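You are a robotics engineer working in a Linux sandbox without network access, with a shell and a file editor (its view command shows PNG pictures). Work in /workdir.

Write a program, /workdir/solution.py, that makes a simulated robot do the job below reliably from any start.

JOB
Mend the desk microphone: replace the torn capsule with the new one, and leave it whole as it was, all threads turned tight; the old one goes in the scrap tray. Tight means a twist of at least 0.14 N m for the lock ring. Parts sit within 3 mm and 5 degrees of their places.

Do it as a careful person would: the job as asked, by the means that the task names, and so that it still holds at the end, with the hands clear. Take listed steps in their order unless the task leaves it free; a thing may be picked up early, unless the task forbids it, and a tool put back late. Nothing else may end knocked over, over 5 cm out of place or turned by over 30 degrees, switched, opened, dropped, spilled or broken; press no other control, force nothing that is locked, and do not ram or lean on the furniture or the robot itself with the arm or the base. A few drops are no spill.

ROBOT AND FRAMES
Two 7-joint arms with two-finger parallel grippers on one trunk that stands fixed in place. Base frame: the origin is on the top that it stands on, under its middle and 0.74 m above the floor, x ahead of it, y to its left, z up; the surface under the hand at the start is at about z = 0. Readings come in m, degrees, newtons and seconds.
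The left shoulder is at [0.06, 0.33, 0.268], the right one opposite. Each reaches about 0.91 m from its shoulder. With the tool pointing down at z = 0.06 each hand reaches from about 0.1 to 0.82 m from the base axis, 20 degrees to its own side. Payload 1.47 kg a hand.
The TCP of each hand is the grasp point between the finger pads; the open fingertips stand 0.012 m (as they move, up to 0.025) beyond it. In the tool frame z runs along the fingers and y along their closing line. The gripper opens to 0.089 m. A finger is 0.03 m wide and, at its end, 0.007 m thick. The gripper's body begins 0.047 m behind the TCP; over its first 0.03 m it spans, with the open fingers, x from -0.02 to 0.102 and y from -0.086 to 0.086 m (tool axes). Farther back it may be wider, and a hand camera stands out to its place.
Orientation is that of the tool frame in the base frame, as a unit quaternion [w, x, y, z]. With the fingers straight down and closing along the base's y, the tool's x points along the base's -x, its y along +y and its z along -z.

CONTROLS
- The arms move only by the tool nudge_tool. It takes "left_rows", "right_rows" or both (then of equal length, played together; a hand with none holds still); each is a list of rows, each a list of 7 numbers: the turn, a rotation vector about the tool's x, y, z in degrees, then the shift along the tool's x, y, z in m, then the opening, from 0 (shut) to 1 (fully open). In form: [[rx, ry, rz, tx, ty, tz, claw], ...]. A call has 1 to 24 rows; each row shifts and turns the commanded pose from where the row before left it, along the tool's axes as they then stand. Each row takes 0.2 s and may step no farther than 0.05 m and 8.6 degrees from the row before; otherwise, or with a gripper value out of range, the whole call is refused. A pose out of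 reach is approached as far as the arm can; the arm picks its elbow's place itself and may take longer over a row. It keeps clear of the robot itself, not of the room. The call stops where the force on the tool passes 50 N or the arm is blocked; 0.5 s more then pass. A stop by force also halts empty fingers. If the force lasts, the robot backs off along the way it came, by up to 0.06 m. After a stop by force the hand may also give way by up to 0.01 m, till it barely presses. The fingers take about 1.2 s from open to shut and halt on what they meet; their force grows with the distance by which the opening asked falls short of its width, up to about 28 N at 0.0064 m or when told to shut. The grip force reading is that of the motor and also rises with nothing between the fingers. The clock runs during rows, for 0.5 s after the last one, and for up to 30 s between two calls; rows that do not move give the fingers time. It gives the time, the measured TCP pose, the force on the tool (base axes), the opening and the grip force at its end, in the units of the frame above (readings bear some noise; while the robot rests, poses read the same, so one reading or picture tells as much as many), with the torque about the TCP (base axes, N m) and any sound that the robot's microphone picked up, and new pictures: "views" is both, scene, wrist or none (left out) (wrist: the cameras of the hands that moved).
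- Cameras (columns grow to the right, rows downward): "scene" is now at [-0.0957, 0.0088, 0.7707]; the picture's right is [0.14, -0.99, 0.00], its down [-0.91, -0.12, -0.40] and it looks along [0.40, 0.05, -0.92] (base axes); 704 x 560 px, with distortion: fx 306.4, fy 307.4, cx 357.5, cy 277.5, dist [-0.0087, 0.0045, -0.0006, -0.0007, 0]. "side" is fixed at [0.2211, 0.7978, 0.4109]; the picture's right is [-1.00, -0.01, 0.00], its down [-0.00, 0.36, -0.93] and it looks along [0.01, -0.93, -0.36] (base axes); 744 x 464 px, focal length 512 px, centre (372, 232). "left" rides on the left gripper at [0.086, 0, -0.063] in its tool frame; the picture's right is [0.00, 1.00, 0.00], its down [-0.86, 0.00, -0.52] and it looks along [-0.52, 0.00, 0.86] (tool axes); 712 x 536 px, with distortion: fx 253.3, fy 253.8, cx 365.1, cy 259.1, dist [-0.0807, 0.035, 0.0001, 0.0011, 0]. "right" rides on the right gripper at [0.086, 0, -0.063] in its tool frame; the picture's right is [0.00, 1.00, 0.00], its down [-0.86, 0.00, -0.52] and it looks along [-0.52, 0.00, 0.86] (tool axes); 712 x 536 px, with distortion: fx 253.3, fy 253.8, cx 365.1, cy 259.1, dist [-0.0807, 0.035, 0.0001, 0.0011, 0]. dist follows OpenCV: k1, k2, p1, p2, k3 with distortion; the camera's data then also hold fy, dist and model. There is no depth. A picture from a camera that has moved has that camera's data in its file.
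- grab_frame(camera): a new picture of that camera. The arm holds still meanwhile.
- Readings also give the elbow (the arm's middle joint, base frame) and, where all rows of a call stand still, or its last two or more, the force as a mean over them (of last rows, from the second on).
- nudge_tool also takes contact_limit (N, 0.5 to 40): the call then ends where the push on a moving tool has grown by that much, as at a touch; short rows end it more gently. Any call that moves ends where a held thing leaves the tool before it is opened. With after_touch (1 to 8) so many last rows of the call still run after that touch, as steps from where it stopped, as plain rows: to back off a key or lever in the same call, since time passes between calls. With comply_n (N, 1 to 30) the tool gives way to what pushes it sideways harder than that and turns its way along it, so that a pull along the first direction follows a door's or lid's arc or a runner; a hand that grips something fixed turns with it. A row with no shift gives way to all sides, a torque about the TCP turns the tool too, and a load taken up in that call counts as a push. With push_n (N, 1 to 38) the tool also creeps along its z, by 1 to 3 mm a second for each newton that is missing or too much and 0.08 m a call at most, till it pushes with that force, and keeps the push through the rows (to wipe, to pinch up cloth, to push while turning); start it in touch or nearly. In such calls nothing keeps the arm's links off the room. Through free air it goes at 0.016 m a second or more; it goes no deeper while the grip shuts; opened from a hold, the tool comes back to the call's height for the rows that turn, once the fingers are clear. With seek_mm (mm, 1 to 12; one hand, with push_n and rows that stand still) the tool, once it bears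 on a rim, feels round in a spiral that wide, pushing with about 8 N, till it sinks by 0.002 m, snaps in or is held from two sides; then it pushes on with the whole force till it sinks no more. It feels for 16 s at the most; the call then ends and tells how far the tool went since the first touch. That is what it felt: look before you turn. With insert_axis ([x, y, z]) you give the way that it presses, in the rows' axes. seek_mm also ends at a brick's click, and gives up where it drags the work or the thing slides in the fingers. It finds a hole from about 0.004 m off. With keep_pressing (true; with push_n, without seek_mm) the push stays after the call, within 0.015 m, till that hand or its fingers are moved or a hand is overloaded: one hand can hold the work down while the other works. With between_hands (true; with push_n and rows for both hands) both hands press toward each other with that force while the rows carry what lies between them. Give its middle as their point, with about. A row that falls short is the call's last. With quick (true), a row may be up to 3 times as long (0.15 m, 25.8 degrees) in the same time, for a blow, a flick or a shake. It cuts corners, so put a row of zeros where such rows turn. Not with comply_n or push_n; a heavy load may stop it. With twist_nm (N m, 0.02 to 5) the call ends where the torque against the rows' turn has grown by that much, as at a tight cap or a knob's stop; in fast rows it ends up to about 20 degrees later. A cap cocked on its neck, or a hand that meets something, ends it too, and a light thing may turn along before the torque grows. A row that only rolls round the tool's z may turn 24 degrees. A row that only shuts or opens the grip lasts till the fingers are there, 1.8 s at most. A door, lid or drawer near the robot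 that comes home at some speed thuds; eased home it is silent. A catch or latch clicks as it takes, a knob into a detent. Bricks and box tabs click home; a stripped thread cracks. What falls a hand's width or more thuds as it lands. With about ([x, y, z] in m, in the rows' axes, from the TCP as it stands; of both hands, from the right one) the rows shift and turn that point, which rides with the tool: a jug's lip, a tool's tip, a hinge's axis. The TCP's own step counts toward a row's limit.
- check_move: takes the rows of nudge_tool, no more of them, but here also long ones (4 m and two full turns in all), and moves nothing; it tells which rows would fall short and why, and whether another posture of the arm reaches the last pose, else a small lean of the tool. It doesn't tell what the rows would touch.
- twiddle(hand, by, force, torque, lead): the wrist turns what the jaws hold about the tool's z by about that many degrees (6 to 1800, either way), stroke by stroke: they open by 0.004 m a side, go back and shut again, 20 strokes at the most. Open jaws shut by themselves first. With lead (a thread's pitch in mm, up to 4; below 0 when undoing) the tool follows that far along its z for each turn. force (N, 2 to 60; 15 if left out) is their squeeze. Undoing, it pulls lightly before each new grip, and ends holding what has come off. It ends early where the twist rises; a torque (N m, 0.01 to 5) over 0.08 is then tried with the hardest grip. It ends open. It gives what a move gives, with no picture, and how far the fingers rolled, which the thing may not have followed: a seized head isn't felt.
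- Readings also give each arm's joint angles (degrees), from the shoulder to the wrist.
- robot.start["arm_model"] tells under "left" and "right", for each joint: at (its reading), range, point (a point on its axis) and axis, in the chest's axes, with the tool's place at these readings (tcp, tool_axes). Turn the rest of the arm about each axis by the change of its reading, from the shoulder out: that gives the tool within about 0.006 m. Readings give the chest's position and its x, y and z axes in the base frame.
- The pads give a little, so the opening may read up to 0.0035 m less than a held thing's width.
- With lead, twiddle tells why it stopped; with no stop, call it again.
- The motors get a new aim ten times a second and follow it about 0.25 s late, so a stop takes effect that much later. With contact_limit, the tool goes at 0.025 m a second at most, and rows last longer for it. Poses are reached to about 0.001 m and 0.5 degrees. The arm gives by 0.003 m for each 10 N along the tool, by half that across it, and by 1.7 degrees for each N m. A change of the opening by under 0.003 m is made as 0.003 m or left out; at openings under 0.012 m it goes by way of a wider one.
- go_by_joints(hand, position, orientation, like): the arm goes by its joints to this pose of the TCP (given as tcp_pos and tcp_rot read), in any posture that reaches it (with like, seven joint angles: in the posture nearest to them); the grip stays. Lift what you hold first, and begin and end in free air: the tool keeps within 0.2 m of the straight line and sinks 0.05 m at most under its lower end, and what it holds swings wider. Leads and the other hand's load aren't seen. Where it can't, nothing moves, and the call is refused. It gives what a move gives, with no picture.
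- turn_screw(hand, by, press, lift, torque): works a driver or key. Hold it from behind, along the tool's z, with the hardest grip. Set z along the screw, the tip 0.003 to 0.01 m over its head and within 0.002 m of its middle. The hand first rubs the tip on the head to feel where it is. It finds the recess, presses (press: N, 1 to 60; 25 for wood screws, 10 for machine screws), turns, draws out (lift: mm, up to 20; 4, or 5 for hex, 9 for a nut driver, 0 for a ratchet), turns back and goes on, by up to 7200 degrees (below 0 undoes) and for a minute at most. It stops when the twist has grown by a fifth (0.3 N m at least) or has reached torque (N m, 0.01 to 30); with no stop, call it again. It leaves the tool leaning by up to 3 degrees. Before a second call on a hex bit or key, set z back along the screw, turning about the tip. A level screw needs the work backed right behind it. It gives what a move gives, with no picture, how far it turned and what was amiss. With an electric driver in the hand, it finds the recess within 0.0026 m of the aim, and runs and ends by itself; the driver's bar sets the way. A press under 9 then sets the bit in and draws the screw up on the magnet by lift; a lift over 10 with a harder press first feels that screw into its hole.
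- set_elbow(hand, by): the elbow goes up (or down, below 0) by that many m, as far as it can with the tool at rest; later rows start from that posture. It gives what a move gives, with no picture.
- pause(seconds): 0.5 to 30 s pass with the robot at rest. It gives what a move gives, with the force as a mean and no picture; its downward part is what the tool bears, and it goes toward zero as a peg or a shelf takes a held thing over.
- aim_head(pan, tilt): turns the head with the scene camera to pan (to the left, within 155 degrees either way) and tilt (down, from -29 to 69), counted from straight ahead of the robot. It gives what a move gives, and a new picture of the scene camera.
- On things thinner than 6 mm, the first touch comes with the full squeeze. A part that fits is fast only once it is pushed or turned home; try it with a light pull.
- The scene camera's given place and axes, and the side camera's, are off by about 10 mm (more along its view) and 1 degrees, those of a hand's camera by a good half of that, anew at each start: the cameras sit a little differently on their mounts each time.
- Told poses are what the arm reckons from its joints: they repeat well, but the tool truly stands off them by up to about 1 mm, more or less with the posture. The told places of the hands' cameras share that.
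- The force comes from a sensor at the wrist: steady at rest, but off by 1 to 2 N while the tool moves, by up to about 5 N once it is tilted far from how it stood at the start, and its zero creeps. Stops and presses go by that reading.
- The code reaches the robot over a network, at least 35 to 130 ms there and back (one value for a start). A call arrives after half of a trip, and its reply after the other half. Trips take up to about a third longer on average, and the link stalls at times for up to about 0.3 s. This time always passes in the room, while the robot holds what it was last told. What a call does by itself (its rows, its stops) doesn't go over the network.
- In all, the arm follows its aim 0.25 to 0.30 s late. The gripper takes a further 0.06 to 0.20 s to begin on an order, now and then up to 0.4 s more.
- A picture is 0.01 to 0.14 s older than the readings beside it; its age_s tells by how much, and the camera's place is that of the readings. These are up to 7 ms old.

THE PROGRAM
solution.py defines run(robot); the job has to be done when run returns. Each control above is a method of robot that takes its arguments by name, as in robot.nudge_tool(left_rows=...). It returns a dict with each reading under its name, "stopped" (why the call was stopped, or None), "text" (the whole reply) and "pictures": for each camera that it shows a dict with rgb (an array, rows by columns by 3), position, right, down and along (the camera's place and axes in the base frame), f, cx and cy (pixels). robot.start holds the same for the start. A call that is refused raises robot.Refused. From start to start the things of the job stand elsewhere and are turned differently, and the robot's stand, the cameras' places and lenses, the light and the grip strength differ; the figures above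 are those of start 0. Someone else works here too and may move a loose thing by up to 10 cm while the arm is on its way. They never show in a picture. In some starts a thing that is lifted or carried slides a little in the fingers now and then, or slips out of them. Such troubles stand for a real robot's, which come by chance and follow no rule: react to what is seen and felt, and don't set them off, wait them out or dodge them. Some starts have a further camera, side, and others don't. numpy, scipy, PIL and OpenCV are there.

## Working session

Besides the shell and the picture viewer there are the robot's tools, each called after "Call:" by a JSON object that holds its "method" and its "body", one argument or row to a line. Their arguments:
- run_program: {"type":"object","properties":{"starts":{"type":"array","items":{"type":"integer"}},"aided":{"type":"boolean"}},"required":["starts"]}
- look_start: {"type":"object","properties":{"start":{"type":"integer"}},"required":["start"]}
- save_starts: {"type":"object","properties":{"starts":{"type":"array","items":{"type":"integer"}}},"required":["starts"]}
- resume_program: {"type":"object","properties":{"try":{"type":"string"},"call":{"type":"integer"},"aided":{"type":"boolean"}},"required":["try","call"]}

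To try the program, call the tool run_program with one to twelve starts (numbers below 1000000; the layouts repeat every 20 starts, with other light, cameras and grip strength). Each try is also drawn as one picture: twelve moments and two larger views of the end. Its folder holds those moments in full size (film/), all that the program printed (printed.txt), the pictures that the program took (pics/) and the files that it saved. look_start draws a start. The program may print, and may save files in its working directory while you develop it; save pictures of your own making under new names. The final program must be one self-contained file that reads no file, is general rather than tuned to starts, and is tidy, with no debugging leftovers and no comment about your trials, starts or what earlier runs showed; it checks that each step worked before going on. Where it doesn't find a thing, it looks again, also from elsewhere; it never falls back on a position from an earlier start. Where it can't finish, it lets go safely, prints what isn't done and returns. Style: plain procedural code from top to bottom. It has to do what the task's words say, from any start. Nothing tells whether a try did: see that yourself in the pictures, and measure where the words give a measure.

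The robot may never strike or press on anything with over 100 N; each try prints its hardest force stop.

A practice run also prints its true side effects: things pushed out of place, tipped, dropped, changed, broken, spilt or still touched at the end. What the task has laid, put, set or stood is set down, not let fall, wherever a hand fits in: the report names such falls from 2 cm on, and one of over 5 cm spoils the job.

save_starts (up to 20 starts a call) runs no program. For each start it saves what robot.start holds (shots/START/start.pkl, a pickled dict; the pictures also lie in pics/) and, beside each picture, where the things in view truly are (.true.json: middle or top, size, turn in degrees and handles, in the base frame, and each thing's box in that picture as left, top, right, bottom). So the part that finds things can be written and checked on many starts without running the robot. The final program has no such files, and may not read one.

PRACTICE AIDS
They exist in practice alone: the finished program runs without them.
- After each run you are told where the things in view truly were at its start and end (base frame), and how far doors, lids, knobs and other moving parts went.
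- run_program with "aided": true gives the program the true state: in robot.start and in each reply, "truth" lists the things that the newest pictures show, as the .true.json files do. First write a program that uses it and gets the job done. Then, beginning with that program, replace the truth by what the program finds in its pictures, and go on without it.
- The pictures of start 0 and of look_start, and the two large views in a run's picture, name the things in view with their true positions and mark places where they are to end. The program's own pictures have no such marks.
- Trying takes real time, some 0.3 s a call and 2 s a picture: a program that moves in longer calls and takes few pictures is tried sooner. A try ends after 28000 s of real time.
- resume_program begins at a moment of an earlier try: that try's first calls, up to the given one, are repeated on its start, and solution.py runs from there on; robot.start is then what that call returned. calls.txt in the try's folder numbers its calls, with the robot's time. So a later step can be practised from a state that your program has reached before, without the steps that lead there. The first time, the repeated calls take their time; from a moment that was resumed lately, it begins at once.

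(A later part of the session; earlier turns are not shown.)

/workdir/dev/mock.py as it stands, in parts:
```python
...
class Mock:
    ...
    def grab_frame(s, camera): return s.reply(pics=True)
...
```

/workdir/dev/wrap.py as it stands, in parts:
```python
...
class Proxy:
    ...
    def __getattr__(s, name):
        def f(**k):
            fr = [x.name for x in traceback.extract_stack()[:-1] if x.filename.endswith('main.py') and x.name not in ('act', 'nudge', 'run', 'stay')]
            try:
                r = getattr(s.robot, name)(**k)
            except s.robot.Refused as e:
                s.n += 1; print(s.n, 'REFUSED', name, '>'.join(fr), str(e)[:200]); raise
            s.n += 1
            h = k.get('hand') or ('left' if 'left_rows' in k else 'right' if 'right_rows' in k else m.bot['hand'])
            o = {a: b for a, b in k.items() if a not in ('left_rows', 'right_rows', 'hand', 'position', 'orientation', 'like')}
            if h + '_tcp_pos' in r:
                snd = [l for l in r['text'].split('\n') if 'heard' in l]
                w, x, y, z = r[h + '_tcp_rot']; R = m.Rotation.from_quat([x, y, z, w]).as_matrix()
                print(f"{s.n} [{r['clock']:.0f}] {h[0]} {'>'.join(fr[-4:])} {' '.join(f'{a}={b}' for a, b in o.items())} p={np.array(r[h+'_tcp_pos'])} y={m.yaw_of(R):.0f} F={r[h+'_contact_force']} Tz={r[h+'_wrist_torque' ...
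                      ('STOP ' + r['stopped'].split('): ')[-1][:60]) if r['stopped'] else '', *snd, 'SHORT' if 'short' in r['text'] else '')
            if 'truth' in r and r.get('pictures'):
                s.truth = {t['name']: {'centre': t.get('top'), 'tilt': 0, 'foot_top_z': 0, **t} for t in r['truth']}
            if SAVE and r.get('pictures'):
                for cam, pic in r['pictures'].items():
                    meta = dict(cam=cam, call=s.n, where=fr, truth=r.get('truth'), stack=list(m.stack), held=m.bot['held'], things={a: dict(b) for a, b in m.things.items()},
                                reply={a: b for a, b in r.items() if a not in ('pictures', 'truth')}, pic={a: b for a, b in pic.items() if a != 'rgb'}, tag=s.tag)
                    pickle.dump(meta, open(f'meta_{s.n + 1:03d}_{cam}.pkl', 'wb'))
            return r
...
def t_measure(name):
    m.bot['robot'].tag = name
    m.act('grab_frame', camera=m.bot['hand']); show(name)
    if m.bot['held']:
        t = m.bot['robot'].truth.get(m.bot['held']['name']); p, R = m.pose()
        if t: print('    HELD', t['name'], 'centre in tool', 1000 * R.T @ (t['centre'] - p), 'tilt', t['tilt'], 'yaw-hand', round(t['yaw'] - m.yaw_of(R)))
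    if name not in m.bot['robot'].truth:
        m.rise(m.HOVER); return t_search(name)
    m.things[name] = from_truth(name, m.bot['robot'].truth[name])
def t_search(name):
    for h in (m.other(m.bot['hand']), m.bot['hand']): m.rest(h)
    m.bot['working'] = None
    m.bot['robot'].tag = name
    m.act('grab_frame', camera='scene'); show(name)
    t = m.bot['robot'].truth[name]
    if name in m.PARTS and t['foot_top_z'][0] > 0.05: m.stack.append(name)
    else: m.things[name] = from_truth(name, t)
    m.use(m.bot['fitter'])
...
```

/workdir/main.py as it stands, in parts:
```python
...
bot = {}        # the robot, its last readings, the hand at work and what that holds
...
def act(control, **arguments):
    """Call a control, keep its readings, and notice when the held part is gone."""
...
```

Call:
{"method": "run_program", "body": {
  "starts": [0],
  "aided": true
}}

```text
start 0: the program crashed; ended at 16 s after 8 calls; force stops 0; side effects: none; picture: runs/024_start0/film.png
truly, at the start (base frame, m): microphone body middle [0.206, 0.066, 0.053], turned -37.0 degrees; mesh grille middle [0.206, 0.066, 0.119], turned -37.0 degrees; new capsule middle [0.264, -0.273, 0.007], turned -11.0 degrees; lock ring middle [0.206, 0.066, 0.085], turned -37.0 degrees; scrap tray top [0.225, 0.28, 0.003], turned -90.0 degrees; microphone leaflet middle [0.447, 0.067, 0.133], turned -82.0 degrees; scrap tray middle [0.225, 0.28, 0.013], turned -90.0 degrees
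truly, at the end (base frame, m): microphone body middle [0.206, 0.066, 0.053], turned -37.0 degrees; mesh grille middle [0.206, 0.066, 0.119], turned -37.0 degrees; new capsule middle [0.264, -0.273, 0.007], turned -11.0 degrees; lock ring middle [0.206, 0.066, 0.085], turned -37.0 degrees; scrap tray top [0.225, 0.28, 0.003], turned -90.0 degrees; microphone leaflet middle [0.447, 0.067, 0.133], turned -82.0 degrees; scrap tray middle [0.225, 0.28, 0.013], turned -90.0 degrees
1 [1] r begin>rise>move  p=[ 0.3793 -0.0988  0.4195] y=0 F=[-0.2, 0.1, -0.1] Tz=-0.02 op=0.0889  
2 [5] r begin>swing  p=[ 0.2941 -0.221   0.6006] y=-155 F=[-0.1, 0.2, -0.2] Tz=0.01 op=0.0889  
3 [6] l begin>rise>move  p=[0.3947 0.2408 0.421 ] y=0 F=[-0.2, 0.1, 0.1] Tz=-0.01 op=0.0889  
4 [9] l begin>swing  p=[0.2943 0.2213 0.6011] y=155 F=[0.0, 0.0, -0.1] Tz=0.0 op=0.0889  
5 [10] l  pan=0 tilt=66 p=[0.2944 0.2212 0.601 ] y=155 F=[0.0, -0.1, 0.1] Tz=0.0 op=0.0889  
    TRUTH microphone body ([0.206, 0.066, 0.053], 'yaw', -37.0, 'tilt', 0, [0.0, 0.106])
    TRUTH scrap tray ([0.225, 0.28, 0.003], 'yaw', -90.0, 'tilt', 0, 0)
    TRUTH microphone leaflet None
    TRUTH new capsule ([0.264, -0.273, 0.007], 'yaw', -11.0, 'tilt', 92, [-0.001, 0.014])
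6 [13] l choose_fitter>use>rest>swing  p=[ 0.1935 -0.0382  0.9003] y=110 F=[0.1, -1.2, 0.5] Tz=0.04 op=0.0889  
7 [16] r travel>swing  p=[0.206  0.066  0.2149] y=115 F=[-0.1, 0.2, 0.1] Tz=-0.01 op=0.0889  
    TRUTH microphone body ([0.206, 0.066, 0.053], 'yaw', -37.0, 'tilt', 0, [0.0, 0.106])
Traceback (most recent call last):
  File "/workdir/dev/wrap.py", line 84, in run
    m.run(P)
    ~~~~~^^^
  File "/workdir/main.py", line 742, in run
    calibrate()
    ~~~~~~~~~^^
  File "/workdir/dev/wrap.py", line 77, in t_calibrate
    m.travel(m.at_height(m.things[m.MIC]['pos'], m.HOVER), m.tool(yaw)); t_measure(m.MIC)
    ~~~~~~~~^^^^^^^^^^^^^^^^^^^^^^^^^^^^^^^^^^^^^^^^^^^^^^^^^^^^^^^^^^^
  File "/workdir/main.py", line 318, in travel
    obstacles, opening = posts(hand) + [(0, 0, 2, -1, 0)], float(reading('opening'))
                                                                 ~~~~~~~^^^^^^^^^^^
  File "/workdir/main.py", line 219, in reading
    return np.array(bot['reply'][bot['hand'] + '_' + name], float)
                    ~~~~~~~~~~~~^^^^^^^^^^^^^^^^^^^^^^^^^^
KeyError: 'right_opening'
Traceback (most recent call last):
  File "/workdir/dev/wrap.py", line 87, in run
    print('END calls', P.n, 'clock', m.bot['reply']['clock'], 'cpu %.0f' % (time.process_time() - t0))
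                                     ~~~~~~~~~~~~~~^^^^^^^^^
KeyError: 'clock'
```

```bash
cd /workdir && python3 - <<'E'
s=open('dev/wrap.py').read()
s=s.replace("m.act('grab_frame', camera=m.bot['hand'])","m.bot['robot'].grab_frame(camera=m.bot['hand'])").replace("m.act('grab_frame', camera='scene')","m.bot['robot'].grab_frame(camera='scene')")
s=s.replace("reply={a: b for a, b in r.items() if a not in ('pictures', 'truth')}","reply={a: b for a, b in {**m.bot['reply'], **r}.items() if a not in ('pictures', 'truth')}")
open('dev/wrap.py','w').write(s)
E
rm -rf runs/022* runs/023* runs/024*
```

```text
(no output)
```

Call:
{"method": "run_program", "body": {
  "starts": [0],
  "aided": true
}}

```text
start 0: the program ran to its end; ended at 632 s after 261 calls; force stops 0; side effects: none; picture: runs/025_start0/film.png
truly, at the start (base frame, m): microphone body middle [0.206, 0.066, 0.053], turned -37.0 degrees; mesh grille middle [0.206, 0.066, 0.119], turned -37.0 degrees; new capsule middle [0.264, -0.273, 0.007], turned -11.0 degrees; lock ring middle [0.206, 0.066, 0.085], turned -37.0 degrees; scrap tray top [0.225, 0.28, 0.003], turned -90.0 degrees; microphone leaflet middle [0.447, 0.067, 0.133], turned -82.0 degrees; scrap tray middle [0.225, 0.28, 0.013], turned -90.0 degrees
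truly, at the end (base frame, m): microphone body middle [0.205, 0.064, 0.053], turned -37.0 degrees; mesh grille middle [0.204, 0.063, 0.119], turned 37.0 degrees; new capsule middle [0.205, 0.064, 0.117], turned -37.0 degrees; lock ring middle [0.205, 0.064, 0.085], turned -43.0 degrees; torn capsule middle [0.226, 0.281, 0.023], turned -105.0 degrees; scrap tray top [0.225, 0.281, 0.003], turned -90.0 degrees
ing>jaws  p=[0.2052 0.0641 0.1099] y=115 F=[-0.1, -0.2, 0.1] Tz=-0.02 op=0.0748  
241 [594] r fit>tighten>grip_ring>roll  p=[0.2048 0.0637 0.1102] y=25 F=[-0.1, -0.2, 0.0] Tz=-0.02 op=0.0748  
242 [594] r fit>tighten>grip_ring>move  p=[0.2047 0.0638 0.1102] y=25 F=[-0.2, -0.4, -0.1] Tz=-0.02 op=0.0748  
243 [596] r tighten>grip_ring>close_on>jaws  p=[0.2051 0.0643 0.1103] y=24 F=[-0.2, 0.0, 0.4] Tz=-0.01 op=0.0563  
244 [602] r fit>tighten>roll twist_nm=0.12 p=[0.2052 0.0643 0.1098] y=144 F=[0.0, -0.4, 0.1] Tz=-0.03 op=0.0563  
245 [603] r fit>tighten>roll twist_nm=0.12 p=[0.2052 0.0643 0.1097] y=115 F=[-0.1, -0.5, 0.3] Tz=-0.04 op=0.0563  
246 [604] r fit>tighten>grip_ring>jaws  p=[0.2051 0.0641 0.11  ] y=115 F=[-0.1, -0.2, 0.0] Tz=-0.02 op=0.0744  
247 [608] r fit>tighten>grip_ring>roll  p=[0.205  0.0639 0.1098] y=25 F=[-0.2, 0.0, -0.2] Tz=-0.01 op=0.0744  
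248 [608] r fit>tighten>grip_ring>move  p=[0.2052 0.0636 0.1104] y=24 F=[-0.1, -0.2, 0.0] Tz=-0.01 op=0.0744  
249 [610] r tighten>grip_ring>close_on>jaws  p=[0.2051 0.0641 0.1107] y=24 F=[-0.6, -1.2, 2.5] Tz=-0.01 op=0.0563  
250 [616] r fit>tighten>roll twist_nm=0.12 p=[0.2054 0.0641 0.1101] y=144 F=[-0.4, -0.4, 0.2] Tz=0.02 op=0.0563  
251 [617] r fit>tighten>roll twist_nm=0.12 p=[0.2053 0.064  0.11  ] y=128 F=[-0.3, 0.0, 0.0] Tz=-0.17 op=0.0563 STOP the torque grew by the amount asked; the commanded pose is n 
252 [618] r fit>tighten>grip_ring>jaws  p=[0.2053 0.064  0.11  ] y=129 F=[-0.2, -0.3, -0.2] Tz=0.0 op=0.0744  
253 [621] r fit>tighten>grip_ring>roll  p=[0.2051 0.0641 0.1096] y=25 F=[-0.2, 0.0, 0.0] Tz=-0.01 op=0.0744  
254 [622] r fit>tighten>grip_ring>move  p=[0.2051 0.0641 0.1096] y=25 F=[-0.2, -0.3, -0.1] Tz=-0.01 op=0.0744  
255 [624] r tighten>grip_ring>close_on>jaws  p=[0.2051 0.064  0.1098] y=25 F=[-0.3, -0.2, 0.1] Tz=-0.01 op=0.0568  
256 [625] r fit>tighten>roll  p=[0.2051 0.064  0.1098] y=23 F=[0.1, -0.3, 0.2] Tz=0.16 op=0.0568  
257 [626] r fit>tighten>roll  p=[0.2051 0.064  0.1098] y=21 F=[-0.1, -0.2, 0.2] Tz=0.17 op=0.0568  
258 [626] r fit>tighten>roll  p=[0.2051 0.064  0.1098] y=19 F=[-0.1, -0.2, 0.3] Tz=0.21 op=0.0568  
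259 [628] r fit>tighten>jaws  p=[0.2051 0.064  0.1098] y=19 F=[-0.2, -0.2, 0.1] Tz=-0.01 op=0.0744  
260 [629] r fit>rise>move  p=[0.2051 0.064  0.2159] y=19 F=[0.0, 0.0, -0.4] Tz=0.0 op=0.0744  
261 [632] r rest>travel>swing  p=[ 0.2947 -0.2207  0.6009] y=-155 F=[0.1, 0.1, -0.1] Tz=-0.01 op=0.0744  
The microphone is mended.
END calls 261 clock 632.3 cpu 6
```

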